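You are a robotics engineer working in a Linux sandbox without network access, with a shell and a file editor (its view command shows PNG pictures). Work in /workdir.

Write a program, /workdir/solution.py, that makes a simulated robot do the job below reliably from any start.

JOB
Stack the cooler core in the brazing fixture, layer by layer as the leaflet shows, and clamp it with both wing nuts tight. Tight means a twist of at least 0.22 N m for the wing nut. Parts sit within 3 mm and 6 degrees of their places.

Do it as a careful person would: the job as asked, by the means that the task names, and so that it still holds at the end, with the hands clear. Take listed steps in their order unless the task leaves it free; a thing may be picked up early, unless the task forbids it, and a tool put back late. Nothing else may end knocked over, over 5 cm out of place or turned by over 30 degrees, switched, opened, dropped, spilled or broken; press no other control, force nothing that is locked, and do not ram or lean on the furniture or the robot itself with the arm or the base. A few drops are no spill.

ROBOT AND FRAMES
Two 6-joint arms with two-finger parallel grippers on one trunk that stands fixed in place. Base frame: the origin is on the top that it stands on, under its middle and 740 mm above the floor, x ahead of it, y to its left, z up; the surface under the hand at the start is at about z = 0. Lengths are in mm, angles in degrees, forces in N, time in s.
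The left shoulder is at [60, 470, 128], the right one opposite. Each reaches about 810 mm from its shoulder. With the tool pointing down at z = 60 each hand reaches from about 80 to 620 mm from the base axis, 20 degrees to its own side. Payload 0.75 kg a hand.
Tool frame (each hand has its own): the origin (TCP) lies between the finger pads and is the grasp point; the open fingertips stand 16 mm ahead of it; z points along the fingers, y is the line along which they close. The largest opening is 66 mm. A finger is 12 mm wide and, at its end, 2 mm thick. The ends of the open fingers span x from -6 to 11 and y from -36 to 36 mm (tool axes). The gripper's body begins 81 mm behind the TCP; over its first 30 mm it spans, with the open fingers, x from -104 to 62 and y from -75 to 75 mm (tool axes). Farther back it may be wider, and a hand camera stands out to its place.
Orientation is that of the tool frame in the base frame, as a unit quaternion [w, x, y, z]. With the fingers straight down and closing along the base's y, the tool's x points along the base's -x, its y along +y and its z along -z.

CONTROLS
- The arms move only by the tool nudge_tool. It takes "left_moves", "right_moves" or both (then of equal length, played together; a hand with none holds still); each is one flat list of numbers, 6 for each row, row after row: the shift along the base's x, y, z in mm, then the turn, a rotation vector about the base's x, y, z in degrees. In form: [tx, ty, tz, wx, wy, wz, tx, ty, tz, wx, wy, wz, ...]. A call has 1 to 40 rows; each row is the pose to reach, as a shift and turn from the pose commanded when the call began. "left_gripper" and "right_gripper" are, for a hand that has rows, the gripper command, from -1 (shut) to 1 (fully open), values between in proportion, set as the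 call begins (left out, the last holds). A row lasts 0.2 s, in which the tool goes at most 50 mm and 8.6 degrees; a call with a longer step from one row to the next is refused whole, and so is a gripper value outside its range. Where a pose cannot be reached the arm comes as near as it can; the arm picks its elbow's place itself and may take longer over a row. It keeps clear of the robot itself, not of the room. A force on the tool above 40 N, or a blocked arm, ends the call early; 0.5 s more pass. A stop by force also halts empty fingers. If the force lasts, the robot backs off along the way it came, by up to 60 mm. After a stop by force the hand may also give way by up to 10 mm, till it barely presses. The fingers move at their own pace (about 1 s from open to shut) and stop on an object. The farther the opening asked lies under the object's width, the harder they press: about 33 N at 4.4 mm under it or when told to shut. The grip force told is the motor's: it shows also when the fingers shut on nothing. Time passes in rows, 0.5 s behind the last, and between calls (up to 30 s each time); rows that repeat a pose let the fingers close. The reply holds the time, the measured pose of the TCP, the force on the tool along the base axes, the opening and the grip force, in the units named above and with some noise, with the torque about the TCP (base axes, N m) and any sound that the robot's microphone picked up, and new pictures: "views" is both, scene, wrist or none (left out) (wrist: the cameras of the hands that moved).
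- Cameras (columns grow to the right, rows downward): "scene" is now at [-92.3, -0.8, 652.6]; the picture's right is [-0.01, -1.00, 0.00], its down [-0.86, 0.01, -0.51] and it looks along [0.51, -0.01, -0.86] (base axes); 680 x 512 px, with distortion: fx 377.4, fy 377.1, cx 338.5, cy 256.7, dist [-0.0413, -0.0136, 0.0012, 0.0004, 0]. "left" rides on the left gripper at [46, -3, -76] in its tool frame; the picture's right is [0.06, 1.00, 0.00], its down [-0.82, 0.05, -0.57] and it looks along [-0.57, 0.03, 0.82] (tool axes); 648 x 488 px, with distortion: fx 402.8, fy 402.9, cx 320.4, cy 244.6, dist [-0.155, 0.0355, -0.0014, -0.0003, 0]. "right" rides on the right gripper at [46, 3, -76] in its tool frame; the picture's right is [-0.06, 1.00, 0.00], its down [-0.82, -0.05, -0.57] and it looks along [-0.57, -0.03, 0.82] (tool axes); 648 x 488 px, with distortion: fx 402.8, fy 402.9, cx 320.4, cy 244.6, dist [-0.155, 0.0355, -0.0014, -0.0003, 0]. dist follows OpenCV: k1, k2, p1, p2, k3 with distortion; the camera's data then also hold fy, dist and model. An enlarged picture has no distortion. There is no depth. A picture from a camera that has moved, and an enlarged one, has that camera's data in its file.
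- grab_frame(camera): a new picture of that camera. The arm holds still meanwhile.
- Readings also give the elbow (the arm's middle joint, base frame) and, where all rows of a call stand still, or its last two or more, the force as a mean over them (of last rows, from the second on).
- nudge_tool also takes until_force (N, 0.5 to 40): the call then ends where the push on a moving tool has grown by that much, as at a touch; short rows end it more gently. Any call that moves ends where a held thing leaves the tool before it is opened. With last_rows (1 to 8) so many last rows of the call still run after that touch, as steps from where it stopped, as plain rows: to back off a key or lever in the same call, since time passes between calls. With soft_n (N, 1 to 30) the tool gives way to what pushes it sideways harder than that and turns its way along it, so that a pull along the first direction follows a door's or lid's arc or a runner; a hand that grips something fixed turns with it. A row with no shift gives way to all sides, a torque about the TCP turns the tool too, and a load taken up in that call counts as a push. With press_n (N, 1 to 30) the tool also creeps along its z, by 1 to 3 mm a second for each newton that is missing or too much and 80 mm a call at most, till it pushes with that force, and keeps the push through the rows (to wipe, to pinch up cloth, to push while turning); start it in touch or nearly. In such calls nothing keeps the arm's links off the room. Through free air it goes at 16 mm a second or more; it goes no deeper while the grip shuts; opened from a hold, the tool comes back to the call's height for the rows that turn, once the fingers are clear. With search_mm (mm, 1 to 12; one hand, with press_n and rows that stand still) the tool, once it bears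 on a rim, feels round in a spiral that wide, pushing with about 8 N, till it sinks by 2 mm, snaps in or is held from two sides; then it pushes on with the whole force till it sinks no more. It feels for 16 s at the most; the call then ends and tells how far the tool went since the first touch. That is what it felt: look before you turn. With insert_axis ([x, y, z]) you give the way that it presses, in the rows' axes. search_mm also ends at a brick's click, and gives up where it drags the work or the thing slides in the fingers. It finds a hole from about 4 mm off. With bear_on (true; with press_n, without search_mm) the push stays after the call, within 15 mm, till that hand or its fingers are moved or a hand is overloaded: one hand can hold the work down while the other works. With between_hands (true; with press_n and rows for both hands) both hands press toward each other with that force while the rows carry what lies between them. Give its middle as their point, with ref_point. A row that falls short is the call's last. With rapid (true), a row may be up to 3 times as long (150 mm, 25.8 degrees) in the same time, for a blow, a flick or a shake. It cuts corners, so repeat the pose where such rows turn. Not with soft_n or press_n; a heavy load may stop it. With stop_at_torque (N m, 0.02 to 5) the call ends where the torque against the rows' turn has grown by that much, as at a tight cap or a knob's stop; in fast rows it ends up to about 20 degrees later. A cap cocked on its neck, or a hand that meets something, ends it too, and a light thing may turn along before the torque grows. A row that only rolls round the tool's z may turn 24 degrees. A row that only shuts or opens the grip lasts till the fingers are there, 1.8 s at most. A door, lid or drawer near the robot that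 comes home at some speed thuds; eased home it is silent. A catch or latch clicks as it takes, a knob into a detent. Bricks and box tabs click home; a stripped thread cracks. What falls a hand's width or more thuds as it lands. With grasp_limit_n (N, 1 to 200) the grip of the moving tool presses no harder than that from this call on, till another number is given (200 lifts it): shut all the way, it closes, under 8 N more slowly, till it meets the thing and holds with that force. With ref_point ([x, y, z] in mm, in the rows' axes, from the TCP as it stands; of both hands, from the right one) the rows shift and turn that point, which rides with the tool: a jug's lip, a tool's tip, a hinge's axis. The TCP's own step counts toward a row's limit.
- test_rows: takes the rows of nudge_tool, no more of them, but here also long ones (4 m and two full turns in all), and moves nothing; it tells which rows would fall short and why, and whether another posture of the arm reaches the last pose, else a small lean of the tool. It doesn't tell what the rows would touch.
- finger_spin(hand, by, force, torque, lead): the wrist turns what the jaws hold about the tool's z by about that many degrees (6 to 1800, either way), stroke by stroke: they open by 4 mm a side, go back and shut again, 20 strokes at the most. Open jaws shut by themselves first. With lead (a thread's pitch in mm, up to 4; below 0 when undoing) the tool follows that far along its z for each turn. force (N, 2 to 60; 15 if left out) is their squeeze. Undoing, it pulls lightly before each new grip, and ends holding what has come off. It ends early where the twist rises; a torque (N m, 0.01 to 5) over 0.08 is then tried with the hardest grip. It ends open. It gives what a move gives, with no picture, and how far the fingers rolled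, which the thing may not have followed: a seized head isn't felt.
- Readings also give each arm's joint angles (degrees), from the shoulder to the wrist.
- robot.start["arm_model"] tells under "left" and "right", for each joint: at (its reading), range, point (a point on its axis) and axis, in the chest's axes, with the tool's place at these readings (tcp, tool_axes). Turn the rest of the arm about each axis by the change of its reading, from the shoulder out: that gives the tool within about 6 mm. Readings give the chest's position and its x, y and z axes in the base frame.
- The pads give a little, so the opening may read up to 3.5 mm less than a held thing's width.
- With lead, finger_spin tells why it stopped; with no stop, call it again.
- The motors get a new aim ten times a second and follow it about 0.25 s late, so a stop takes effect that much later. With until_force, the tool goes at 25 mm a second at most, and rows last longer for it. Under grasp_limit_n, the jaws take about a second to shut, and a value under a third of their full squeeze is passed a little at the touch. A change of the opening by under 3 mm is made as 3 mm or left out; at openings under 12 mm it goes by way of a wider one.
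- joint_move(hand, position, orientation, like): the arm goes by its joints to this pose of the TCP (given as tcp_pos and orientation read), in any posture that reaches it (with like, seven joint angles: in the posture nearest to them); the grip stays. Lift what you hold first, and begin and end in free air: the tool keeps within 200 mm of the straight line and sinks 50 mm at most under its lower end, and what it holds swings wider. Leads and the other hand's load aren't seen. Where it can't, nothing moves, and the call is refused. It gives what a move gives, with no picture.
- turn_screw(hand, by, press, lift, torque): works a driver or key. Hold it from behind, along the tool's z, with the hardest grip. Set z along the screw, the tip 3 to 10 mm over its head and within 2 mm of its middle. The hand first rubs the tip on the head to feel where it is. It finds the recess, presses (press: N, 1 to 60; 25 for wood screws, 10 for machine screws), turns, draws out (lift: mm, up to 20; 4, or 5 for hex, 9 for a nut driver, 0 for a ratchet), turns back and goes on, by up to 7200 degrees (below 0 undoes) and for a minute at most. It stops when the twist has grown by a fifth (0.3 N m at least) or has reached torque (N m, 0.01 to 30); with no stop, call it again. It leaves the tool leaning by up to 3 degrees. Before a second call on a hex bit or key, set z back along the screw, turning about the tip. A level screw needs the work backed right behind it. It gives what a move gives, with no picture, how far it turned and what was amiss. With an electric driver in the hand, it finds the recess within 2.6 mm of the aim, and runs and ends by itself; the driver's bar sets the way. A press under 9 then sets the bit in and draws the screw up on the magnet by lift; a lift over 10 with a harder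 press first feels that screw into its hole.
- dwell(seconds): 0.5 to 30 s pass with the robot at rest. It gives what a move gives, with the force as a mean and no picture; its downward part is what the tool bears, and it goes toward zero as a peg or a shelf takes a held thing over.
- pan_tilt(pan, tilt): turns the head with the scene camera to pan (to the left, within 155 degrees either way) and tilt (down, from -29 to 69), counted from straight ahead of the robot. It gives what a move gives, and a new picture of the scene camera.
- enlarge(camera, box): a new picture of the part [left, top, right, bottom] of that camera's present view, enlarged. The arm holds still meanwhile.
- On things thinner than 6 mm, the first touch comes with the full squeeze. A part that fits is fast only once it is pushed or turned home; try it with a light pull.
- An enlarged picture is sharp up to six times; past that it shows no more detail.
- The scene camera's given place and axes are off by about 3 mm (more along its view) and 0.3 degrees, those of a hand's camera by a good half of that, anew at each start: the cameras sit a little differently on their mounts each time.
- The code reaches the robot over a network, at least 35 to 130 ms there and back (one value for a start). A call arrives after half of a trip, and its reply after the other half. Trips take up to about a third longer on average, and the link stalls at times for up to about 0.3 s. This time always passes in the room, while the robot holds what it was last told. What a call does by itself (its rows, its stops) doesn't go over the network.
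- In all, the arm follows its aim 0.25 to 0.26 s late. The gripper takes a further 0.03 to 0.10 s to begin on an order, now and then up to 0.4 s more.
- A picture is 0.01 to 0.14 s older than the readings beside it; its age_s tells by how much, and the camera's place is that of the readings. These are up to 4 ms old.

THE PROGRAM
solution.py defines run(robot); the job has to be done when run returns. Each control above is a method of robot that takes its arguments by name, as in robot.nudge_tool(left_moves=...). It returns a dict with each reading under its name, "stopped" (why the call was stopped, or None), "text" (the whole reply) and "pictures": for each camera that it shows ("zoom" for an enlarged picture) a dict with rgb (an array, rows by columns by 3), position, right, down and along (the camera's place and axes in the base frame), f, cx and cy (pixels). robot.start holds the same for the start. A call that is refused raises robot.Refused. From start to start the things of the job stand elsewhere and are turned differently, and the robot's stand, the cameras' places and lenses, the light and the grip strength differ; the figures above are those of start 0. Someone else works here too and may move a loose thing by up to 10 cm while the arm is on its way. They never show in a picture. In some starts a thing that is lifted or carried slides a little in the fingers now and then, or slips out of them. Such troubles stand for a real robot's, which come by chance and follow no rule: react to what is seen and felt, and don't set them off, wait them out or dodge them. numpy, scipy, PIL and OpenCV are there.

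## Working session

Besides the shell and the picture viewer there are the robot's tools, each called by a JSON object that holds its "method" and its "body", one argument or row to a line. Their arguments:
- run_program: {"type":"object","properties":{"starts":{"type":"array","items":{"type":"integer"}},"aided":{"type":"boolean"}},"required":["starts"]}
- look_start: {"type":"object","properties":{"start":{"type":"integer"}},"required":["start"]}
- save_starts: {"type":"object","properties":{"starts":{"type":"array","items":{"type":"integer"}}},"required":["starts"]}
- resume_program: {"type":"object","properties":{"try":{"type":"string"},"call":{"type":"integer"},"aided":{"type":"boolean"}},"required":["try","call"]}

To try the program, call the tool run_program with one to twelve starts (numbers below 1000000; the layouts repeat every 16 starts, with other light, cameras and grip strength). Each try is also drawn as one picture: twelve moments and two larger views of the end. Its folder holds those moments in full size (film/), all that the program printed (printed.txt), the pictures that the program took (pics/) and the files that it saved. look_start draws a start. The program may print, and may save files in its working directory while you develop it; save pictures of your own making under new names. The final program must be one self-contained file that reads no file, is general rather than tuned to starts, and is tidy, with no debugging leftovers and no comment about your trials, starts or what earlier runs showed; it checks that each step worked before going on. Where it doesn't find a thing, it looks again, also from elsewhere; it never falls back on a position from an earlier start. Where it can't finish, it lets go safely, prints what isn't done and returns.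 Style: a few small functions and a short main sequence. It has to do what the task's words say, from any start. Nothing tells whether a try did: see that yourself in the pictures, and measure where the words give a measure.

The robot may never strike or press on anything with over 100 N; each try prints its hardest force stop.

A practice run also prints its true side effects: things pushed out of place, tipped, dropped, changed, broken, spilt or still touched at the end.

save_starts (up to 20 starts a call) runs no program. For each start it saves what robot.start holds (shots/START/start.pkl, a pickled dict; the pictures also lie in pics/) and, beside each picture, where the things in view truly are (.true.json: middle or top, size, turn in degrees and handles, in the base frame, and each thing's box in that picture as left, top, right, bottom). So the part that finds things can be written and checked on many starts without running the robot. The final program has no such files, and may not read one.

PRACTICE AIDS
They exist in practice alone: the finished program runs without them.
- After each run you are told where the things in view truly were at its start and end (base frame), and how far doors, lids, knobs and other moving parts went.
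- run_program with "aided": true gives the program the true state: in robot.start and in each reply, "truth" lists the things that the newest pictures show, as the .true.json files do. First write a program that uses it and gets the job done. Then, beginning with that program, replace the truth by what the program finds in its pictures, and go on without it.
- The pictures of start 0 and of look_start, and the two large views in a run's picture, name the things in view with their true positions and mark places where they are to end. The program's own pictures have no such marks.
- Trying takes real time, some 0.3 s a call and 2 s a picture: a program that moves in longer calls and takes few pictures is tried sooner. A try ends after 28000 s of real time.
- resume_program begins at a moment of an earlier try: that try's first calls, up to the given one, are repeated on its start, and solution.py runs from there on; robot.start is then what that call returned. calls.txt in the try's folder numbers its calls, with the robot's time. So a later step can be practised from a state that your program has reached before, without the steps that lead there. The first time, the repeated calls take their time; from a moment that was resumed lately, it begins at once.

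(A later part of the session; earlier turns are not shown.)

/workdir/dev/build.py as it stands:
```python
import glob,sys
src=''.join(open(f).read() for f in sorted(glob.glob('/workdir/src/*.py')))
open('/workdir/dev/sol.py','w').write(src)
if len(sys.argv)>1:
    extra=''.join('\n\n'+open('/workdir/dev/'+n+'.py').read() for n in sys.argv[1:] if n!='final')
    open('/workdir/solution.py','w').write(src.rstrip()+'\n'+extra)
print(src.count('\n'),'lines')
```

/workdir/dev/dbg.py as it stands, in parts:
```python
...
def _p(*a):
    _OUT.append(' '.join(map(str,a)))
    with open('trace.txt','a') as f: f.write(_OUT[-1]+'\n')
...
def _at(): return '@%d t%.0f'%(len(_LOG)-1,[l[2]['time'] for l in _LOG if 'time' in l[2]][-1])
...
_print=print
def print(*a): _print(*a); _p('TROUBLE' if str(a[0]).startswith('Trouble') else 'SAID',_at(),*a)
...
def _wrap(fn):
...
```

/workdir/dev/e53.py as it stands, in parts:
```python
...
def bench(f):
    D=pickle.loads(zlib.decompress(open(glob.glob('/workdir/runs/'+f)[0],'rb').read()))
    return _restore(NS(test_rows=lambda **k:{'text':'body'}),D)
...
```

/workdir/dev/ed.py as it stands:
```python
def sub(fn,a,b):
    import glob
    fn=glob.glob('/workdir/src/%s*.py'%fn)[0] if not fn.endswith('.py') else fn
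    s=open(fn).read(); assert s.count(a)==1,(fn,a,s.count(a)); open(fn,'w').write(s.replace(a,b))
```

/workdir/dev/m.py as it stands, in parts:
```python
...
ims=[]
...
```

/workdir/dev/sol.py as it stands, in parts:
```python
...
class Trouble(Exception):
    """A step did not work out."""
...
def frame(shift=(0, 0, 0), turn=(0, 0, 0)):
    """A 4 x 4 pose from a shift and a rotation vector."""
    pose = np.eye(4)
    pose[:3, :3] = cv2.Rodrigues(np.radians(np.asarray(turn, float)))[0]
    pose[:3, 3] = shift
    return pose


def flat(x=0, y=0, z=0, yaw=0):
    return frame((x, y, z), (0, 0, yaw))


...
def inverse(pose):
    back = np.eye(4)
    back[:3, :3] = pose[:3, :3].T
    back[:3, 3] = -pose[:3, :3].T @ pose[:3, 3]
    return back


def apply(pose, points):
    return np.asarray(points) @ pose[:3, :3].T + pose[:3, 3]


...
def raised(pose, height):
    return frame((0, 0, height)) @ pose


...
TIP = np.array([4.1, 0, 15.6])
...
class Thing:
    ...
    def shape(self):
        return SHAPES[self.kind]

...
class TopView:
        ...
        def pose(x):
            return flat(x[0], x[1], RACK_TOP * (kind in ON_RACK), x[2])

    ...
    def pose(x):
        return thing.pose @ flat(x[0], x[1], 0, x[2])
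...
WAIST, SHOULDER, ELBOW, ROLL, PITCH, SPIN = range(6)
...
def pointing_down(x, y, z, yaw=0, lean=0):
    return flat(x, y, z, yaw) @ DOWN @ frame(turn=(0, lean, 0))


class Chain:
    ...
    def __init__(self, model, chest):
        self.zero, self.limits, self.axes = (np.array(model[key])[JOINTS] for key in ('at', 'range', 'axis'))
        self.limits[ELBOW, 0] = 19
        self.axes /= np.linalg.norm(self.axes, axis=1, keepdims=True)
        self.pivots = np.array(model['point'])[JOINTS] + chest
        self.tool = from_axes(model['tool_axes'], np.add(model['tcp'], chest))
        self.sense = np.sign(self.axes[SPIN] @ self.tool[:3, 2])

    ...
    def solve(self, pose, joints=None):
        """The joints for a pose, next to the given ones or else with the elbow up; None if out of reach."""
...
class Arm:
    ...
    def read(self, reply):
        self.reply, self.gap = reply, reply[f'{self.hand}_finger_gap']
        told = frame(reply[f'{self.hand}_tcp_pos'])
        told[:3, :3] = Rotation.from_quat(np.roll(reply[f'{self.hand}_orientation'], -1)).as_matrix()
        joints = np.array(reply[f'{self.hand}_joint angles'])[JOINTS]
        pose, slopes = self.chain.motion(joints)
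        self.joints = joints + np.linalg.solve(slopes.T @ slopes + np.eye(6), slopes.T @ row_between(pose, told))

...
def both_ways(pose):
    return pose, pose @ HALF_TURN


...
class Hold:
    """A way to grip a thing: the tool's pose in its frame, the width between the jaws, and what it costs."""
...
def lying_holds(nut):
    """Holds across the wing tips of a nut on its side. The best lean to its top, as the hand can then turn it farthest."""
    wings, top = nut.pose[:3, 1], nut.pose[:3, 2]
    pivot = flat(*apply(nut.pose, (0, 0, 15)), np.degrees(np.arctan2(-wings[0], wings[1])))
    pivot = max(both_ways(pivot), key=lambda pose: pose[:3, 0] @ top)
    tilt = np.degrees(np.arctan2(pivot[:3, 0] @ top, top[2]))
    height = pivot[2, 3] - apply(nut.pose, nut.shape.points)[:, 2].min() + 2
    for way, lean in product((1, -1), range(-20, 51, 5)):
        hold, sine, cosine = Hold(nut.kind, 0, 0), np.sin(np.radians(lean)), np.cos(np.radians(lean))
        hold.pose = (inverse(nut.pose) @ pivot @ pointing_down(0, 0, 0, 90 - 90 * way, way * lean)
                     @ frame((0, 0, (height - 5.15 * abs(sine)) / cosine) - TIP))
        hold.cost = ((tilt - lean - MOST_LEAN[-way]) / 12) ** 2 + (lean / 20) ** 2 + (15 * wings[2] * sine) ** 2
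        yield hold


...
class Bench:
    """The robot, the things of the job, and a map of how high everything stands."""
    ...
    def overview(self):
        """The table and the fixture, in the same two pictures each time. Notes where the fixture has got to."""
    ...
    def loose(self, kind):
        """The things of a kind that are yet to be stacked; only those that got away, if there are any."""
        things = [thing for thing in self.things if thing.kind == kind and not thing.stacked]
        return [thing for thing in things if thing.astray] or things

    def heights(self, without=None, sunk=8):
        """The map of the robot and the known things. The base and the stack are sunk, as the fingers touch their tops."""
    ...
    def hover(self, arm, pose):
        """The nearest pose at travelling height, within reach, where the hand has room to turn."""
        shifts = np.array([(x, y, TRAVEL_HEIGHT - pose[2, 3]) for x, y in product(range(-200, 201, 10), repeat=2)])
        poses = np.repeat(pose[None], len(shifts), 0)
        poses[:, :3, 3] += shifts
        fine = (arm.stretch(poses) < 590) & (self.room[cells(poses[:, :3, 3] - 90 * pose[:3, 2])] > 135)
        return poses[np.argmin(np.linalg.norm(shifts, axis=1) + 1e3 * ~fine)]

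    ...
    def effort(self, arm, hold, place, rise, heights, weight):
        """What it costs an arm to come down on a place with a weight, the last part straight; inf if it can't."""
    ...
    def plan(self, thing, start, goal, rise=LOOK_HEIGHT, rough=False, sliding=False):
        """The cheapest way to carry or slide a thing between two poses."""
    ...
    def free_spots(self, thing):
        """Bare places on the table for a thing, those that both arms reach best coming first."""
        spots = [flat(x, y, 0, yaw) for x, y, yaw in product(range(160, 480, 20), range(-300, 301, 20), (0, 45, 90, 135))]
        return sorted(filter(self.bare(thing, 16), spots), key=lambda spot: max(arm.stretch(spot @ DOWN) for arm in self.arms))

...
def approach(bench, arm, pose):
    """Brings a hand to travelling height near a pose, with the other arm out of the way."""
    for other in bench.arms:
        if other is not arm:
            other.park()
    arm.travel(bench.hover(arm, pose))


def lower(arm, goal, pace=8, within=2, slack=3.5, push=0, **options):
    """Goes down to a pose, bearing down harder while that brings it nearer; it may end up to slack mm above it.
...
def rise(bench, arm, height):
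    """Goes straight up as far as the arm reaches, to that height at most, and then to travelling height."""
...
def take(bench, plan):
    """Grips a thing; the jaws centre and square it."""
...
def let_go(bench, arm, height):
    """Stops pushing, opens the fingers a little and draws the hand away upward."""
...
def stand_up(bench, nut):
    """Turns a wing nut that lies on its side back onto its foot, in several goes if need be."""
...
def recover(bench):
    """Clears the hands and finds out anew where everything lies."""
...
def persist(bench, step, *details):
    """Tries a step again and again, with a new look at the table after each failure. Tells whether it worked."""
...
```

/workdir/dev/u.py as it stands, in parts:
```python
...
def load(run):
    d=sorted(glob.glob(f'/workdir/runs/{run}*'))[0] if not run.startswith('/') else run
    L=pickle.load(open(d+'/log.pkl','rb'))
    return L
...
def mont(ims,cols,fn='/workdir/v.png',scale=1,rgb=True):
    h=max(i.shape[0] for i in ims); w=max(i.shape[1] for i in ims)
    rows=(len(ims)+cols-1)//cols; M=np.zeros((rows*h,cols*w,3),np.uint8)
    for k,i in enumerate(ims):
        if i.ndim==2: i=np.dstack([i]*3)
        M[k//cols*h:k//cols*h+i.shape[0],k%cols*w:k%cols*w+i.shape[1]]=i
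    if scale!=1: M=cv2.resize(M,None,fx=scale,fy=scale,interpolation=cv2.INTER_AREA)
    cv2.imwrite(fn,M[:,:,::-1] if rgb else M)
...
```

```bash
cd /workdir/dev; sed -i '1a from e34 import _unpack' e53.py; python3 e53.py
```

```text
048_start252/state_nut_786.z 0.16561460494995117 [206.62 163.24  20.78] [ 1.   -0.08  0.05] [-0.08 -0.99 -0.07]
 30.8 30.8 left [225.25 161.71  11.27] [ 0.34 -0.03 -0.94] lean 20
 64.0 26.0 left [224.39 161.78  10.84] [ 0.26 -0.02 -0.97] lean 15
 79.6 21.6 left [223.5  161.85  10.41] [ 0.17 -0.01 -0.98] lean 10
 88.4 22.4 left [225.25 161.71  11.27] [ 0.34 -0.03 -0.94] lean -20
left lean 107 tilt 65 [ 0. inf inf inf inf inf inf inf inf inf inf inf] 1 42
right lean 107 tilt 65 [ 0.    0.    4.12  4.2   4.26  4.34  4.34  4.94 41.     inf   inf   inf] 8 42
left lean -107 tilt 55 [ 0.  0. inf inf inf inf inf inf inf inf inf inf] 2 42
right lean -107 tilt 55 [ 0.    0.    0.    0.    4.04  4.08  4.24  4.3  42.     inf   inf   inf] 8 42
035_start218/state_nut_830.z 0.17854022979736328 [ 273.75 -150.22   11.74] [-0.75 -0.43 -0.5 ] [-0.52  0.85  0.05]
 20.1 9.7 right [ 264.91 -155.26    0.87] [ 0.55  0.34 -0.77] lean 40
 20.6 10.9 right [ 264.73 -155.37    0.52] [ 0.49  0.3  -0.82] lean 35
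 21.8 12.5 right [ 264.53 -155.49    0.14] [ 0.43  0.26 -0.87] lean 30
 22.6 12.1 right [ 265.26 -155.04    1.51] [ 0.65  0.4  -0.64] lean -50
left lean -80 tilt 28 [0.   0.   0.   0.   0.19  inf  inf  inf  inf  inf  inf  inf] 5 42
right lean -80 tilt 28 [ 0.    0.    4.04  4.09  4.16  4.18  4.18  4.2  19.96   inf   inf   inf] 8 42
left lean 70 tilt 28 [0.   0.   0.   0.   0.26  inf  inf  inf  inf  inf  inf  inf] 5 42
right lean 70 tilt 28 [ 0.    0.06  4.08  4.1   4.1   4.12  4.18  4.26 30.82   inf   inf   inf] 8 42
```

```bash
cd /workdir/dev; python3 - <<'E'
from ed import sub
sub('70',"*bench.free_spots(thing)[:100:5])","*bench.free_spots(thing)[:600:3])")
E
python3 build.py; cat > e54.py <<'E'
from e53 import *
for run in range(253,264,2):
    f=sorted(glob.glob('/workdir/runs/048_start%d/state_nut_*.z'%run))[0]
    b=bench(f.split('runs/')[1]); nut=b.loose('wing nut')[0]; H=b.heights(without=nut); out=[]; t=time.time()
    for a in b.arms: a.asked={}; a.gap=66
    F=b.free_spots(nut)
    for lean,a in product((-80,70),b.arms):
        h=Hold('wing nut',0,0); h.pose=flat(0,0,15)@pointing_down(0,0,0,0,lean)@frame((0,0,3)-TIP); tool=h.pose
        tp=frame(turn=tool[:3,1]*(np.clip(lean,-52,42)-lean)); tp=raised(tp,-apply(tp,nut.shape.points)[:,2].min())
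        E=np.array([b.effort(a,h,p@tp,30,H,0) for s in F[:600:3] for p in both_ways(s)]); out.append(((E<1).sum(),(E<8).sum()))
    print(run,len(F),np.array(out).tolist(),'%.1f s'%((time.time()-t)/4))
E
python3 e54.py
```

```text
1892 lines
253 1057 [[88, 90], [97, 133], [64, 69], [61, 118]] 1.5 s
255 1074 [[108, 111], [80, 114], [86, 87], [61, 97]] 1.5 s
257 1060 [[144, 147], [91, 114], [114, 119], [64, 94]] 1.4 s
259 1214 [[92, 95], [116, 140], [68, 71], [90, 129]] 1.6 s
261 1208 [[128, 128], [93, 99], [105, 105], [54, 74]] 1.5 s
263 936 [[123, 128], [48, 82], [107, 113], [23, 76]] 1.3 s
```

```bash
cd /workdir/dev; cat > xn.py <<'E'
import random as _rd
def _ntruth(t):
    for l in _LOG[::-1]:
        if l[0]=='grab_frame' and l[1]['camera']=='scene' and 'truth' in l[2]:
            for u in l[2]['truth']:
                if u['name'].startswith('wing') and np.linalg.norm(np.array(u['centre'][:2])-t.pose[:2,3])<200: _p('  truth',u['centre'],'yaw',u['yaw'],'tilt',u['tilt'],u['foot_top_z'])
            return
_td=track_down
def track_down(b,t):
    try: _td(b,t)
    finally: _ntruth(t)
def _spill(bench):
    nut=bench.loose('wing nut')[0]; plan=bench.plan(nut,nut.pose,nut.pose,rough=True); take(bench,plan); arm=plan.arm; rise(bench,arm,arm.pose[2,3]+30)
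    F=bench.free_spots(nut); H=bench.heights(without=nut)
    for _ in range(300):
        s=_rd.choice(F)@flat(yaw=_rd.uniform(0,360))@frame((0,0,_rd.uniform(14,40)),(0,_rd.choice((-1,1))*_rd.uniform(55,70),0))
        if bench.effort(arm,arm.hold,s,30,H,0)<8: break
    else: s=F[0]@flat(z=100)
    g=s@inverse(arm.grip); approach(bench,arm,raised(g,30)); lower(arm,g,25,6); _p('SPILL',s[:3,3],_at()); let_go(bench,arm,g[2,3]+30); nut.astray=True
def _right(bench):
    for nut in bench.loose('wing nut'):
        stand_up(bench,nut); _print('upright' if nut.pose[2,2]>.7 else 'NOT UPRIGHT',_at())
        if nut.pose[2,2]<=.7: raise Trouble('not upright')
def _exp(robot):
    bench=Bench(robot); persist(bench,Bench.set_up); bench.before=bench.overview()
    for trial in range(5):
        persist(bench,_spill); recover(bench); _print('tilt %.0f'%np.degrees(np.arccos(bench.loose('wing nut')[0].pose[2,2])),_at())
        if not persist(bench,_right): break
    persist(bench,withdraw)
TRIES=3
run=_wrap(_exp)
E
python3 build.py dbg xn
```

```text
1892 lines
```

{"method": "run_program", "body": {
  "starts": [252,255],
  "aided": true
}}

```text
start 252: the program ran to its end; ended at 461 s after 218 calls; force stops 0; side effects: none; picture: runs/049_start252/film.png
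truly, at the start (base frame, mm): thick side plate middle [491.0, -172.0, 15.0], turned -91.0 degrees; short bar middle [175.0, -158.0, 5.0], turned -7.0 degrees; short bar middle [126.0, 37.0, 5.0], turned 29.0 degrees; wide fin middle [318.0, 317.0, 5.0], turned 86.0 degrees; thin parting sheet middle [406.0, -170.0, 13.0], turned -91.0 degrees; long bar middle [509.0, 402.0, 5.0], turned 130.0 degrees; long bar middle [450.0, 218.0, 5.0], turned -85.0 degrees; narrow fin middle [397.0, 250.0, 5.0], turned -89.0 degrees; thin parting sheet middle [321.0, -168.0, 13.0], turned -91.0 degrees; short bar middle [570.0, 261.0, 5.0], turned -158.0 degrees; short bar middle [538.0, 133.0, 5.0], turned -120.0 degrees; wide fin middle [135.0, 275.0, 5.0], turned 80.0 degrees; thick side plate middle [236.0, -165.0, 15.0], turned -91.0 degrees; graphite block middle [463.0, 28.0, 5.0], turned 89.0 degrees; pressure bar middle [586.0, -17.0, 5.0], turned 102.0 degrees; wing nut middle [320.0, -303.0, 10.0], turned 37.0 degrees
truly, at the end (base frame, mm): thick side plate middle [491.0, -172.0, 15.0], turned -91.0 degrees; short bar middle [175.0, -158.0, 5.0], turned -7.0 degrees; short bar middle [126.0, 37.0, 5.0], turned 29.0 degrees; wide fin middle [318.0, 317.0, 5.0], turned 86.0 degrees; thin parting sheet middle [406.0, -170.0, 13.0], turned -91.0 degrees; long bar middle [509.0, 402.0, 5.0], turned 130.0 degrees; long bar middle [450.0, 218.0, 5.0], turned -85.0 degrees; narrow fin middle [397.0, 250.0, 5.0], turned -89.0 degrees; thin parting sheet middle [321.0, -168.0, 13.0], turned -91.0 degrees; short bar middle [570.0, 261.0, 5.0], turned -158.0 degrees; short bar middle [538.0, 133.0, 5.0], turned -120.0 degrees; wide fin middle [135.0, 275.0, 5.0], turned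 80.0 degrees; thick side plate middle [236.0, -165.0, 15.0], turned -91.0 degrees; graphite block middle [463.0, 28.0, 5.0], turned 89.0 degrees; pressure bar middle [586.0, -17.0, 5.0], turned 102.0 degrees; wing nut middle [320.0, -303.0, 10.0], turned 37.0 degrees
tilt 94 @97 t203
Trouble: the jaws closed to 43 mm on the wing nut.
Trouble: the right hand met something 4 mm too early.
Trouble: the jaws closed to 16 mm on the wing nut.
calls 219 real 364 s

start 255: the program ran to its end; ended at 1008 s after 460 calls; force stops 0; side effects: none; picture: runs/049_start255/film.png
truly, at the start (base frame, mm): thick side plate middle [519.0, -190.0, 15.0], turned -94.0 degrees; short bar middle [361.0, -51.0, 5.0], turned 115.0 degrees; short bar middle [281.0, -290.0, 5.0], turned 108.0 degrees; wide fin middle [315.0, 344.0, 5.0], turned -82.0 degrees; thin parting sheet middle [434.0, -184.0, 13.0], turned -94.0 degrees; long bar middle [571.0, 311.0, 5.0], turned -79.0 degrees; long bar middle [505.0, 340.0, 5.0], turned 83.0 degrees; narrow fin middle [415.0, 262.0, 5.0], turned -88.0 degrees; thin parting sheet middle [349.0, -179.0, 13.0], turned -94.0 degrees; short bar middle [502.0, -13.0, 5.0], turned -110.0 degrees; short bar middle [429.0, -60.0, 5.0], turned 58.0 degrees; wide fin middle [128.0, 288.0, 5.0], turned 70.0 degrees; thick side plate middle [264.0, -173.0, 15.0], turned -94.0 degrees; graphite block middle [423.0, 62.0, 5.0], turned -91.0 degrees; pressure bar middle [587.0, 100.0, 5.0], turned -96.0 degrees; wing nut middle [479.0, -307.0, 10.0], turned 94.0 degrees
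truly, at the end (base frame, mm): thick side plate middle [519.0, -190.0, 15.0], turned -94.0 degrees; short bar middle [361.0, -51.0, 5.0], turned 115.0 degrees; short bar middle [281.0, -290.0, 5.0], turned 108.0 degrees; wide fin middle [315.0, 344.0, 5.0], turned -82.0 degrees; thin parting sheet middle [434.0, -184.0, 13.0], turned -94.0 degrees; long bar middle [571.0, 311.0, 5.0], turned -79.0 degrees; long bar middle [505.0, 340.0, 5.0], turned 83.0 degrees; narrow fin middle [415.0, 262.0, 5.0], turned -88.0 degrees; thin parting sheet middle [349.0, -179.0, 13.0], turned -94.0 degrees; short bar middle [502.0, -13.0, 5.0], turned -110.0 degrees; short bar middle [429.0, -60.0, 5.0], turned 58.0 degrees; wide fin middle [128.0, 288.0, 5.0], turned 70.0 degrees; thick side plate middle [264.0, -173.0, 15.0], turned -94.0 degrees; graphite block middle [423.0, 62.0, 5.0], turned -91.0 degrees; pressure bar middle [587.0, 100.0, 5.0], turned -96.0 degrees; wing nut middle [479.0, -307.0, 10.0], turned 94.0 degrees
tilt 122 @100 t223
upright @143 t314
tilt 92 @185 t414
upright @224 t487
tilt 122 @267 t593
upright @310 t682
Trouble: the right arm was stopped: it fell short.
tilt 124 @397 t862
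Trouble: the right arm does not reach [ 148. -176.   45.].
Trouble: the right arm was stopped: it fell short.
Trouble: the right arm does not reach [ 148. -175.   51.].
calls 461 real 809 s
```

```bash
cd /workdir; cut -c1-170 runs/049_start252/trace.txt | sed -n '/SPILL/,$p' | head -70; echo ======; cut -c1-170 runs/049_start255/trace.txt | sed -n '/SPILL/,$p' | grep -av "take_bearings\|  top\|hunt" | head -150
```

```text
SPILL [ 240.  -300.    38.5] @69 t149
  hunt wing nut [ 210.2 -283.6   10. ] ypr [52.9  0.   0. ] @80 t166
  hunt wing nut [ 222.3 -280.    10.8] ypr [-161.3  -69.7  103.3] @86 t182
  fit 30 @86 track_down q 0.62/205 s 0.68 x [ 0.3 -0.5  0.3 -0.2  0.1 -0.1]
  tracked wing nut [ 221.6 -280.    10.9] ypr [-161.   -69.7  102.8] @86 t182
  truth [320.0, -303.0, 10.0] yaw 37.0 tilt 0 [0.0, 20.0]
survey @97 t203 missing []
 take right wing nut [ 226.8 -288.6   11.7] yaw -161 hold [-8.8 -3.2 17.4] lean 104 cost 28.1  to [ 226.8 -288.6   11.7] @97 t203
  fit 31 @99 take_bearings q 0.87/35 s 0.84 x [-0.3 -0.1  0.2  0.  -0.1 -0. ]
  lower z31 [ 1.2  0.7 -0.6  0.1 -0.1 -0.3] @100
  fit 32 @101 look_at/hand wing nut q 0.86/115 s 0.87 x [-1.7  0.6 -0.  -0.1  0.3 -0.6]
  top 30.3
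  lower z-0 [ 0.2  0.2  3.1  0.4 -0.2  0.2] @104
  trim z3 [ 0.2  0.2  0.   0.4 -0.2  0.2] @104
TROUBLE @105 t224 Trouble: the jaws closed to 43 mm on the wing nut.
  hunt wing nut [ 234.3 -275.9   10. ] ypr [-47.4   0.    0. ] @113 t236
  hunt wing nut [ 221.3 -281.1    9.6] ypr [-150.3  -67.6   95.1] @119 t252
  fit 33 @119 track_down q 0.73/195 s 0.74 x [-0.5 -0.8  0.1 -0.1  0.1  0.3]
  tracked wing nut [ 220.7 -281.4    8.9] ypr [-150.1  -67.9   94.9] @119 t252
  truth [320.0, -303.0, 10.0] yaw 37.0 tilt 0 [0.0, 20.0]
survey @130 t275 missing []
 take right wing nut [ 226.4 -289.6    9.2] yaw -150 hold [-9.5 -3.9 17.1] lean 102 cost 30.1  to [ 226.4 -289.6    9.2] @130 t275
  fit 34 @132 take_bearings q 0.83/32 s 0.74 x [-0.2 -0.1  0.1  0.  -0.  -0. ]
  lower z28 [-2.2 -0.1 -1.4 -0.2  0.2  0.3] @133
  fit 35 @134 look_at/hand wing nut q 0.83/120 s 0.85 x [ 0.4  1.1  0.9 -0.1  0.5  0.6]
  top 30.0
  lower z-1 [-1.2  1.2  2.9  0.2 -0.2 -0. ] @137
  trim z2 [ 0.3  0.6  0.2  0.4 -0.5  0.1] @139
 took gap 36.8 force 9.9 @140 t295
  lower z40 [-1.   0.5  1.  -0.3 -0.2  0.3] @149
  lower z10 [-0.8  0.7  0.4 -0.1 -0.1  0.2] @150
  hunt wing nut [ 420.8 -287.9   10. ] ypr [31.3  0.   0. ] @161 t332
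  hunt wing nut [ 424.5 -301.4    8.9] ypr [-36.9 -72.2 -91.7] @167 t348
  fit 36 @167 track_down q 0.86/177 s 0.84 x [-0.6  0.3 -0.1  0.2  0.   0.9]
  tracked wing nut [ 424.5 -301.5    8.3] ypr [-37.  -71.3 -91.3] @167 t348
  truth [320.0, -303.0, 10.0] yaw 37.0 tilt 0 [0.0, 20.0]
 take right wing nut [ 418.3 -309.4    8.4] yaw -37 hold [-9.3  3.1 12.4] lean 75 cost 5.9  to [ 418.3 -309.4    8.4] @167 t348
  fit 37 @170 take_bearings q 0.93/47 s 0.79 x [ 0.   0.2 -0.1 -0.  -0.   0. ]
  lower z28 [-1.6 -1.1  0.3 -0.1  0.2 -0.1] @171
  fit 38 @172 look_at/hand wing nut q 0.76/106 s 0.87 x [-1.7 -0.2  0.6  0.9  0.2  0.3]
  fit 39 @172 look_at/hand wing nut q 0.78/108 s 0.89 x [-2.1  0.1  0.7  0.7 -0.   1.3]
  top 26.3
TROUBLE @175 t376 Trouble: the right hand met something 4 mm too early.
  hunt wing nut [ 422.8 -290.4   10. ] ypr [44.2  0.   0. ] @184 t390
  hunt wing nut [ 424.6 -301.6    8.8] ypr [-35.3 -73.5 -94.4] @190 t406
  fit 40 @190 track_down q 0.82/179 s 0.75 x [-0.4  0.3 -0.1  0.2  0.1  1. ]
  tracked wing nut [ 424.6 -301.8    8.4] ypr [-36.1 -72.5 -93.5] @190 t406
  truth [320.0, -303.0, 10.0] yaw 37.0 tilt 0 [0.0, 20.0]
survey @201 t427 missing []
 take right wing nut [ 418.2 -309.5    8.6] yaw -36 hold [-10.1   3.2  14.3] lean 86 cost 8.3  to [ 418.2 -309.5    8.6] @201 t427
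  fit 41 @204 take_bearings q 1.00/143 s 0.98 x [-0.1  0.3 -0.2 -0.1 -0.   0. ]
  lower z28 [-0.2 -1.1  1.2  0.2 -0.2  0.1] @205
  fit 42 @206 look_at/hand wing nut q 0.78/109 s 0.83 x [-1.3 -0.3  1.   1.4  0.5  1.4]
  top 27.4
  lower z-3 [ 0.3  0.4  2.6  0.  -0.3 -0.3] @210
  trim z-1 [ 0.3  0.4 -0.   0.  -0.3 -0.3] @210
  @211 nudge_tool stopped: stopped in row 1 (right hand): the held thing left the tool; the commanded pose is now the measured one stopped in row 1 (right hand): the held
TROUBLE @211 t447 Trouble: the jaws closed to 16 mm on the wing nut.
======
SPILL [180.  -60.   35.6] @70 t160
  fit 30 @89 track_down q 0.87/204 s 0.82 x [ 0.2 -0.2  0.1 -0.3 -0.4 -0.3]
  tracked wing nut [168.5 -82.5   7.6] ypr [-127.5  -58.2 -176.7] @89 t200
survey @100 t223 missing []
 take right wing nut [173.2 -75.4  12.8] yaw -128 hold [-4.   0.1 14.4] lean 82 cost 10.2  to [173.2 -75.4  12.8] @100 t223
  lower z32 [ 0.9  1.   1.6  0.3  0.  -0.3] @105
  fit 32 @106 look_at/hand wing nut q 0.76/97 s 0.76 x [ 0.2 -0.3  1.1  0.2 -0.7 -0.1]
  lower z1 [0.2 0.9 3.6 0.3 0.  0.1] @109
  trim z5 [0.2 0.9 0.  0.3 0.  0.1] @109
 took gap 39.0 force 9.8 @110 t251
  lower z44 [ 0.2  1.8 -0.6  0.4 -0.2 -0.3] @126
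  lower z14 [-0.5 -0.6  0.6 -0.   0.2 -0.3] @127
  fit 33 @143 track_down q 0.92/199 s 0.90 x [-0.1  0.1  0.  -0.  -0.   0.3]
  tracked wing nut [ 476.2 -406.1   10.6] ypr [-68.2   0.8   1.1] @143 t314
  truth [479.0, -307.0, 10.0] yaw 94.0 tilt 0 [0.0, 20.0]
 take right wing nut [ 476.3 -405.9    0.6] yaw 112 hold [0. 0. 4.] lean 0 cost 0.0  to [ 476.3 -405.9    0.6] @143 t314
  lower z35 [ 0.9  0.8 -0.4  0.   0.2  0.1] @146
  fit 35 @147 look_at/hand wing nut q 0.85/106 s 0.84 x [-0.2 -0.   0.   0.   0.   0.1]
  lower z5 [ 0.7 -0.2 -1.4  0.1  0.  -0.1] @149
  trim z5 [ 0.7 -0.2 -1.4  0.1  0.  -0.1] @149
 took gap 38.0 force 9.9 @150 t340
  lower z31 [ 0.7  0.2  2.7  0.2 -0.4 -0.2] @156
SPILL [ 180.  -220.    30.2] @156 t354
  fit 36 @174 track_down q 0.80/207 s 0.66 x [-0.2  0.2  0.5  0.   0.1 -0.6]
  tracked wing nut [ 181.5 -237.9    8.9] ypr [-151.5  -84.8 -106.9] @174 t391
survey @185 t414 missing []
 take right wing nut [ 179.4 -228.1    9.1] yaw -151 hold [-8.4  0.7 10.4] lean 62 cost 3.3  to [ 179.4 -228.1    9.1] @185 t414
  lower z30 [-0.6  0.  -0.3 -0.1  0.1 -0.1] @189
  fit 38 @190 look_at/hand wing nut q 0.91/89 s 0.83 x [-0.5 -0.2  0.5  1.2  0.3 -0.4]
  lower z0 [ 1.2 -0.1  3.6  0.3 -0.4  0.2] @193
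  trim z4 [ 0.8  0.5  0.6  0.1 -0.2  0.2] @194
 took gap 39.0 force 10.5 @195 t436
  lower z41 [ 0.5  0.5  0.5  0.1 -0.2 -0.3] @207
  lower z11 [-0.4 -0.   0.5 -0.1 -0.3 -0.2] @208
  fit 39 @224 track_down q 0.91/193 s 0.91 x [ 0.  -0.  -0.1  0.  -0.  -0.5]
  tracked wing nut [ 476.8 -408.4   10.7] ypr [-71.9  -0.    0. ] @224 t487
  truth [479.0, -307.0, 10.0] yaw 94.0 tilt 0 [0.0, 20.0]
 take right wing nut [ 476.8 -408.4    0.7] yaw 108 hold [0. 0. 4.] lean 0 cost 0.0  to [ 476.8 -408.4    0.7] @224 t487
  lower z35 [ 0.9 -0.3  0.7 -0.1 -0.  -0.3] @227
  fit 41 @228 look_at/hand wing nut q 0.86/107 s 0.81 x [-0.  -0.1 -0.1 -0.   0.  -0. ]
  lower z5 [ 1.   0.6  0.1  0.  -0.1  0.1] @230
  trim z5 [ 0.9  0.2  0.1  0.  -0.1  0. ] @231
 took gap 39.0 force 9.4 @232 t514
  lower z24 [ 1.2 -0.4  0.7  0.3  0.   0.1] @239
SPILL [ 160.  -200.    21.9] @239 t534
  fit 42 @256 track_down q 0.86/211 s 0.85 x [ 0.2 -0.5  0.1 -0.  -0.3 -0.4]
  tracked wing nut [ 136.1 -200.4    6.9] ypr [-176.6  -57.9  178. ] @256 t570
survey @267 t593 missing []
 take right wing nut [ 144.5 -200.2   12.2] yaw -177 hold [-3.7 -0.1 14.5] lean 82 cost 10.3  to [ 144.5 -200.2   12.2] @267 t593
  lower z31 [-0.9  0.5 -0.9  0.1  0.1 -0.1] @272
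  fit 44 @273 look_at/hand wing nut q 0.80/96 s 0.77 x [-0.1 -0.6  1.1  0.6  0.3 -0.5]
  lower z1 [-0.5  2.5  3.9  0.5  0.   0.4] @276
  trim z5 [-0.3  1.3  0.1  0.3 -0.   0.2] @279
 took gap 39.0 force 9.8 @280 t623
  lower z45 [ 0.8  1.5  1.3 -0.  -0.3 -0. ] @293
  lower z15 [ 1.7  0.6  1.3 -0.1 -0.3  0.3] @294
  fit 45 @310 track_down q 0.91/204 s 0.92 x [ 0.2 -0.  -0.  -0.  -0.   0. ]
  tracked wing nut [ 478.  -404.7   10.4] ypr [-65.1  -0.   -0. ] @310 t682
  truth [479.0, -307.0, 10.0] yaw 94.0 tilt 0 [0.0, 20.0]
 take right wing nut [ 478.  -404.7    0.4] yaw 115 hold [0. 0. 4.] lean 0 cost 0.0  to [ 478.  -404.7    0.4] @310 t682
  lower z34 [-0.5  0.1 -1.  -0.1  0.1 -0. ] @313
  fit 47 @314 look_at/hand wing nut q 0.91/108 s 0.88 x [ 0.2 -0.1  0.  -0.   0.   0.4]
  lower z4 [ 0.6  1.2 -0.2  0.1 -0.1  0. ] @316
  trim z4 [ 0.8  0.8  0.4 -0.3 -0.1  0.1] @319
 took gap 39.0 force 10.0 @320 t712
  @327 nudge_tool stopped: None right hand out of reach, approached as far as the arm can: row 3 (row 3: the arm would meet the robot's body; short by 25.0 mm and 0.0 deg
TROUBLE @327 t730 Trouble: the right arm was stopped: it fell short.
  lower z35 [-0.2  0.2  0.1 -0.2 -0.1 -0.2] @337
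  lower z5 [ 0.9  0.3  0.9 -0.1 -0.1 -0.3] @338
survey @354 t766 missing []
 take right wing nut [ 479.7 -407.5    0. ] yaw -66 hold [0.  0.  4.4] lean 5 cost 0.2  to [ 479.7 -407.5    0. ] @354 t766
  lower z34 [-2.1 -2.5  1.  -0.   0.1  0.1] @357
  fit 49 @358 look_at/hand wing nut q 0.97/104 s 0.97 x [ 0.8 -0.2  0.1  0.  -0.  -0.3]
  lower z5 [-0.8 -1.5  0.9 -0.   0.1 -0.2] @360
  trim z5 [ 0.1  0.4  0.1  0.6 -0.1 -0.3] @361
 took gap 39.0 force 9.6 @362 t784
  lower z35 [-1.3 -0.3  1.2  0.3  0.   0.1] @368
SPILL [ 160.  -140.    31.8] @368 t802
  fit 50 @386 track_down q 0.87/203 s 0.91 x [-0.  -0.3  0.1 -0.1 -0.5 -0.1]
  tracked wing nut [ 150.9 -164.9    6.9] ypr [-104.1  -56.   179.9] @386 t840
survey @397 t862 missing []
 take right wing nut [ 153.  -156.9   12.5] yaw -104 hold [-3.  -0.  14.1] lean 74 cost 13.3  to [ 153.  -156.9   12.5] @397 t862
TROUBLE @400 t872 Trouble: the right arm does not reach [ 148. -176.   45.].
  fit 52 @413 track_down q 0.85/208 s 0.84 x [-0.1 -0.1  0.  -0.5 -0.5 -0.2]
  tracked wing nut [ 150.8 -164.8    7.4] ypr [-106.1  -56.3 -177.6] @413 t900
survey @424 t923 missing []
 take right wing nut [ 152.7 -156.7   13. ] yaw -106 hold [-3.9  0.1 14.6] lean 84 cost 16.1  to [ 152.7 -156.7   13. ] @424 t923
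  @428 nudge_tool stopped: None right hand out of reach, approached as far as the arm can: row 6 (row 6: the arm can't take that pose from this posture; short by 6.0 mm a
TROUBLE @428 t934 Trouble: the right arm was stopped: it fell short.
  fit 54 @443 track_down q 0.86/205 s 0.79 x [-0.3 -0.2  0.1 -0.5 -0.5  0. ]
  tracked wing nut [ 150.7 -164.8    7.5] ypr [-106.3  -58.  -178. ] @443 t966
survey @454 t990 missing []
 take right wing nut [ 152.8 -156.5   12.8] yaw -106 hold [-3.3  0.  13.9] lean 72 cost 16.5  to [ 152.8 -156.5   12.8] @454 t990
TROUBLE @457 t1000 Trouble: the right arm does not reach [ 148. -175.   51.].
```

```bash
cd /workdir/dev; cat m.py; python3 - <<'E'
from d import *
L=load('049_start252'); ims=[]
for c,n in ((101,32),(134,35),(172,39),(206,42)):
    im=cv2.imread('/workdir/runs/049_start252/fit%03d.jpg'%n)[:,:,::-1]
    ims.append(cv2.resize(im[60:300,170:490],None,fx=1.7,fy=1.7,interpolation=cv2.INTER_CUBIC))
mont(ims,2)
E
```

```text
import sys,glob
from u import *
d=sorted(glob.glob('/workdir/runs/%s*'%sys.argv[1]))[0]
ims=[]
for a in sys.argv[2:]:
    if a[0]=='p':
        f=glob.glob(d+'/pics/%03d_*.png'%int(a[1:]))[0]; im=cv2.imread(f); ims.append(cv2.resize(np.clip(255*(im/255)**.7,0,255).astype(np.uint8),(648,488)))
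    else: ims.append(cv2.imread(d+'/fit%03d.jpg'%int(a)))
mont(ims,min(len(ims),2 if len(ims)<5 else 3),rgb=False,scale=1 if len(ims)<5 else .75)
```

View /workdir/v.png

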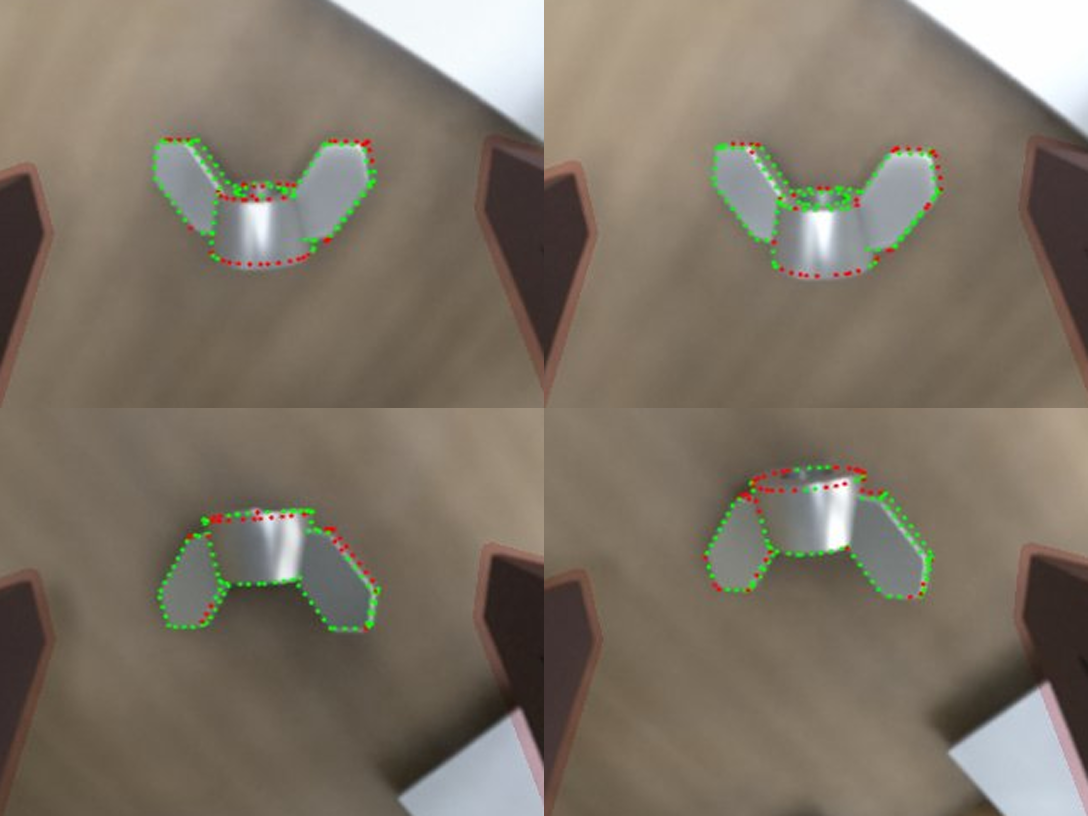

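```bash
cd /workdir/dev; python3 - <<'E'
from u import *
L=load('049_start252')
for k in (102,103,104,105,106,136,137,139,140,141,208,209,210,211,212):
    n,kw,r,_=L[k]
    if 'right_tcp_pos' in r: print(k,n,len(kw.get('right_moves',[]))//6,kw.get('right_gripper'),r['time'],r['right_tcp_pos'],r['right_wrist_force'],r['right_finger_gap'],r['right_grasp_force'],[l for l in r['text'].split('\n') if not l.startswith(('time','left_','right_','chest','head pan','stops so far'))][:2])
E
```

```text
102 nudge_tool 5 0.6363636363636365 214.2 [220.7, -275.8, 35.8] [-1.4, -2.3, 1.5] 53.9 0.0 ["right joints allow a turn about the tool's z of: [80.0, -260.0]"]
103 nudge_tool 8 None 216.4 [221.0, -276.0, 20.2] [-1.1, -1.8, 5.2] 53.9 0.2 ["right joints allow a turn about the tool's z of: [80.0, -260.0]"]
104 nudge_tool 5 None 217.9 [221.2, -275.7, 20.1] [-2.0, -4.6, 14.9] 54.5 1.8 ["right joints allow a turn about the tool's z of: [80.0, -260.0]"]
105 nudge_tool 2 -1.0 223.7 [216.5, -278.2, 19.4] [-7.2, -9.3, 24.7] 42.9 9.5 ["right joints allow a turn about the tool's z of: [80.0, -260.0]"]
106 nudge_tool 2 0.6333333333333333 224.9 [221.3, -275.9, 20.3] [-0.3, -2.5, 11.8] 54.2 0.6 ["right joints allow a turn about the tool's z of: [80.0, -260.0]"]
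136 nudge_tool 8 None 287.7 [218.0, -274.9, 19.7] [-2.0, -5.6, 17.9] 52.5 0.1 ["right joints allow a turn about the tool's z of: [90.0, -260.0]"]
137 nudge_tool 5 None 289.2 [217.8, -274.8, 19.7] [-5.7, -5.9, 14.1] 52.5 0.0 ["right joints allow a turn about the tool's z of: [90.0, -260.0]"]
139 nudge_tool 5 None 292.3 [219.3, -275.4, 19.9] [1.8, 0.7, -1.9] 53.9 0.0 ["right joints allow a turn about the tool's z of: [90.0, -260.0]"]
140 nudge_tool 2 -1.0 294.7 [219.2, -276.3, 19.8] [1.9, -0.5, 0.0] 36.8 9.9 ["right joints allow a turn about the tool's z of: [90.0, -260.0]"]
141 nudge_tool 8 None 296.8 [219.3, -274.8, 49.4] [2.9, 1.3, -0.9] 36.8 10.2 ["right joints allow a turn about the tool's z of: [80.0, -260.0]"]
208 nudge_tool 8 None 441.5 [427.9, -289.6, 17.6] [-1.9, -0.2, 5.2] 53.4 0.1 ["right joints allow a turn about the tool's z of: [200.0, -150.0]"]
209 nudge_tool 5 None 443.1 [427.9, -289.5, 17.6] [-3.5, -1.1, 6.6] 53.4 0.0 ["right joints allow a turn about the tool's z of: [200.0, -150.0]"]
210 nudge_tool 5 None 444.6 [427.8, -289.6, 17.5] [-4.4, -1.8, 4.6] 53.4 0.1 ["right joints allow a turn about the tool's z of: [200.0, -150.0]"]
211 nudge_tool 2 -1.0 447.4 [428.3, -289.5, 17.8] [-0.7, -0.5, -0.4] 16.5 0.1 ["right joints allow a turn about the tool's z of: [200.0, -150.0]", 'stopped in row 1 (right hand): the held thing left the tool; the commanded pose is now the measured one']
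212 nudge_tool 2 -0.16666666666666663 448.5 [428.4, -289.5, 17.8] [-0.8, 0.7, -1.1] 27.3 0.0 ["right joints allow a turn about the tool's z of: [200.0, -150.0]"]
```

```bash
cd /workdir/dev; grep -n "ROBOT" ../src/40_survey.py; grep -a "@327 \|@428 " ../runs/049_start255/trace.txt | cut -c1-330; cat > e55.py <<'E'
from e53 import *
b=bench('049_start255/state_trouble_400.z'); nut=b.loose('wing nut')[0]; H=b.heights(without=nut)
for a in b.arms: a.asked={}; a.gap=66
P=sorted(((h.cost+b.effort(a,h,nut.pose,30,H,0),a,h) for h,a in product(lying_holds(nut),b.arms)),key=first)
print(b.arms[1].chain.limits.T)
for c,a,h in P[:5]:
    T=nut.pose@h.pose; hi=raised(T,30); hv=b.hover(a,hi); print('%.1f'%c,a.hand,T[:3,3],T[:3,2],hv[:3,3])
    for s in (0,.25,.5,.75,1): print('   ',a.chain.solve(frame(s*(hv-hi)[:3,3])@hi))
E
python3 e55.py
```

```text
8:ROBOT = [(0, 0, [(25, 50), (700, 30)]), *[(60, y, [(10, 108), (75, 70), (250, 58)]) for y in (-470, 470)]]
133:        for x, y, rings in ROBOT:
  @327 nudge_tool stopped: None right hand out of reach, approached as far as the arm can: row 3 (row 3: the arm would meet the robot's body; short by 25.0 mm and 0.0 degrees)
TROUBLE @327 t730 Trouble: the right arm was stopped: it fell short.
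  @428 nudge_tool stopped: None right hand out of reach, approached as far as the arm can: row 6 (row 6: the arm can't take that pose from this posture; short by 6.0 mm and 1.0 degrees)
TROUBLE @428 t934 Trouble: the right arm was stopped: it fell short.
[[-175. -104.   19. -175. -105. -175.]
 [ 175.   70.  178.  175.  126.  175.]]
16.2 right [ 148.78 -173.45   16.09] [ 0.16  0.62 -0.77] [ 148.78 -173.45  140.  ]
    [ 71.58 -12.28 153.74 -63.81  -3.04  60.49]
    [ 71.55 -17.52 151.78  25.07   6.47 -28.24]
    [ 71.55 -21.94 149.38  12.28  12.96 -15.28]
    [ 71.56 -25.55 146.6    8.32  19.26 -11.16]
    [ 71.56 -28.42 143.49   6.44  25.19  -9.13]
17.3 right [ 148.23 -175.63   15.3 ] [ 0.19  0.74 -0.64] [ 148.23 -175.63  140.  ]
    [ 70.82 -10.3  160.39 -11.07 -20.29   7.15]
    [ 70.82 -17.29 158.77 -18.76 -11.95  15.14]
    [ 70.83 -23.2  156.59 -49.68  -5.    46.34]
    [ 70.81 -28.02 153.95  42.26   5.7  -45.38]
    [ 70.81 -31.83 150.91  19.21  11.7  -22.1 ]
18.4 right [ 149.07 -172.3    16.28] [ 0.14  0.56 -0.82] [ 149.07 -172.3   140.  ]
    [ 71.88 -11.86 150.13  18.29   7.2  -21.42]
    [ 71.88 -16.49 148.09   9.56  13.69 -12.56]
    [ 71.88 -20.39 145.64   6.61  19.98  -9.47]
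    [ 71.88 -23.59 142.82   5.15  25.96  -7.9 ]
    [ 71.88 -26.14 139.69   4.3   31.63  -6.92]
18.5 right [ 148.5  -174.57   15.76] [ 0.17  0.69 -0.71] [ 148.5  -174.57  140.  ]
    [ 71.21 -11.83 157.17 -17.78 -10.71  14.19]
    [ 71.22 -17.85 155.36 -53.95  -4.02  50.59]
    [ 71.19 -22.93 153.05  33.09   5.98 -36.25]
    [ 71.2  -27.07 150.32  15.46  12.32 -18.42]
    [ 71.2  -30.35 147.23  10.31  18.53 -13.09]
21.0 right [ 149.36 -171.15   16.33] [ 0.12  0.48 -0.87] [ 149.36 -171.15  140.  ]
    [ 72.17 -10.78 146.42   7.24  14.57 -10.2 ]
    [ 72.18 -14.91 144.32   5.13  20.76  -7.99]
    [ 72.18 -18.41 141.83   4.04  26.72  -6.8 ]
    [ 72.18 -21.28 139.     3.39  32.42  -6.05]
    [ 72.18 -23.58 135.86   2.96  37.85  -5.53]
```

```bash
cd /workdir/dev; python3 - <<'E'
from ed import sub
sub('50',"        self.limits[ELBOW, 0] = 19\n","        self.limits[[ELBOW, PITCH], 0] = 19, 6  # neither may straighten\n")
sub('60',"apply(nut.pose, nut.shape.points)[:, 2].min() + 2","apply(nut.pose, nut.shape.points)[:, 2].min() - 0.7")
s=open('xn.py').read()
s=s.replace("s=_rd.choice(F)@flat(yaw=_rd.uniform(0,360))@frame((0,0,_rd.uniform(14,40)),(0,_rd.choice((-1,1))*_rd.uniform(55,70),0))","s=_rd.choice([f for f in F if f[0,3]>230])@flat(yaw=_rd.uniform(0,360))@frame((0,0,_rd.uniform(22,30)),(_rd.uniform(-12,12),0,0))@frame(turn=(0,_rd.choice((-1,1))*_rd.uniform(52,62),0))")
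s=s.replace("range(5)","range(7)").replace("_print('tilt %.0f'%np.degrees(np.arccos(bench.loose('wing nut')[0].pose[2,2])),_at())","_print('tilt %.0f roll %.0f'%(np.degrees(np.arccos(bench.loose('wing nut')[0].pose[2,2])),np.degrees(np.arcsin(bench.loose('wing nut')[0].pose[2,1]))),_at())")
open('xn.py','w').write(s)
E
python3 build.py dbg xn
```

```text
1892 lines
```

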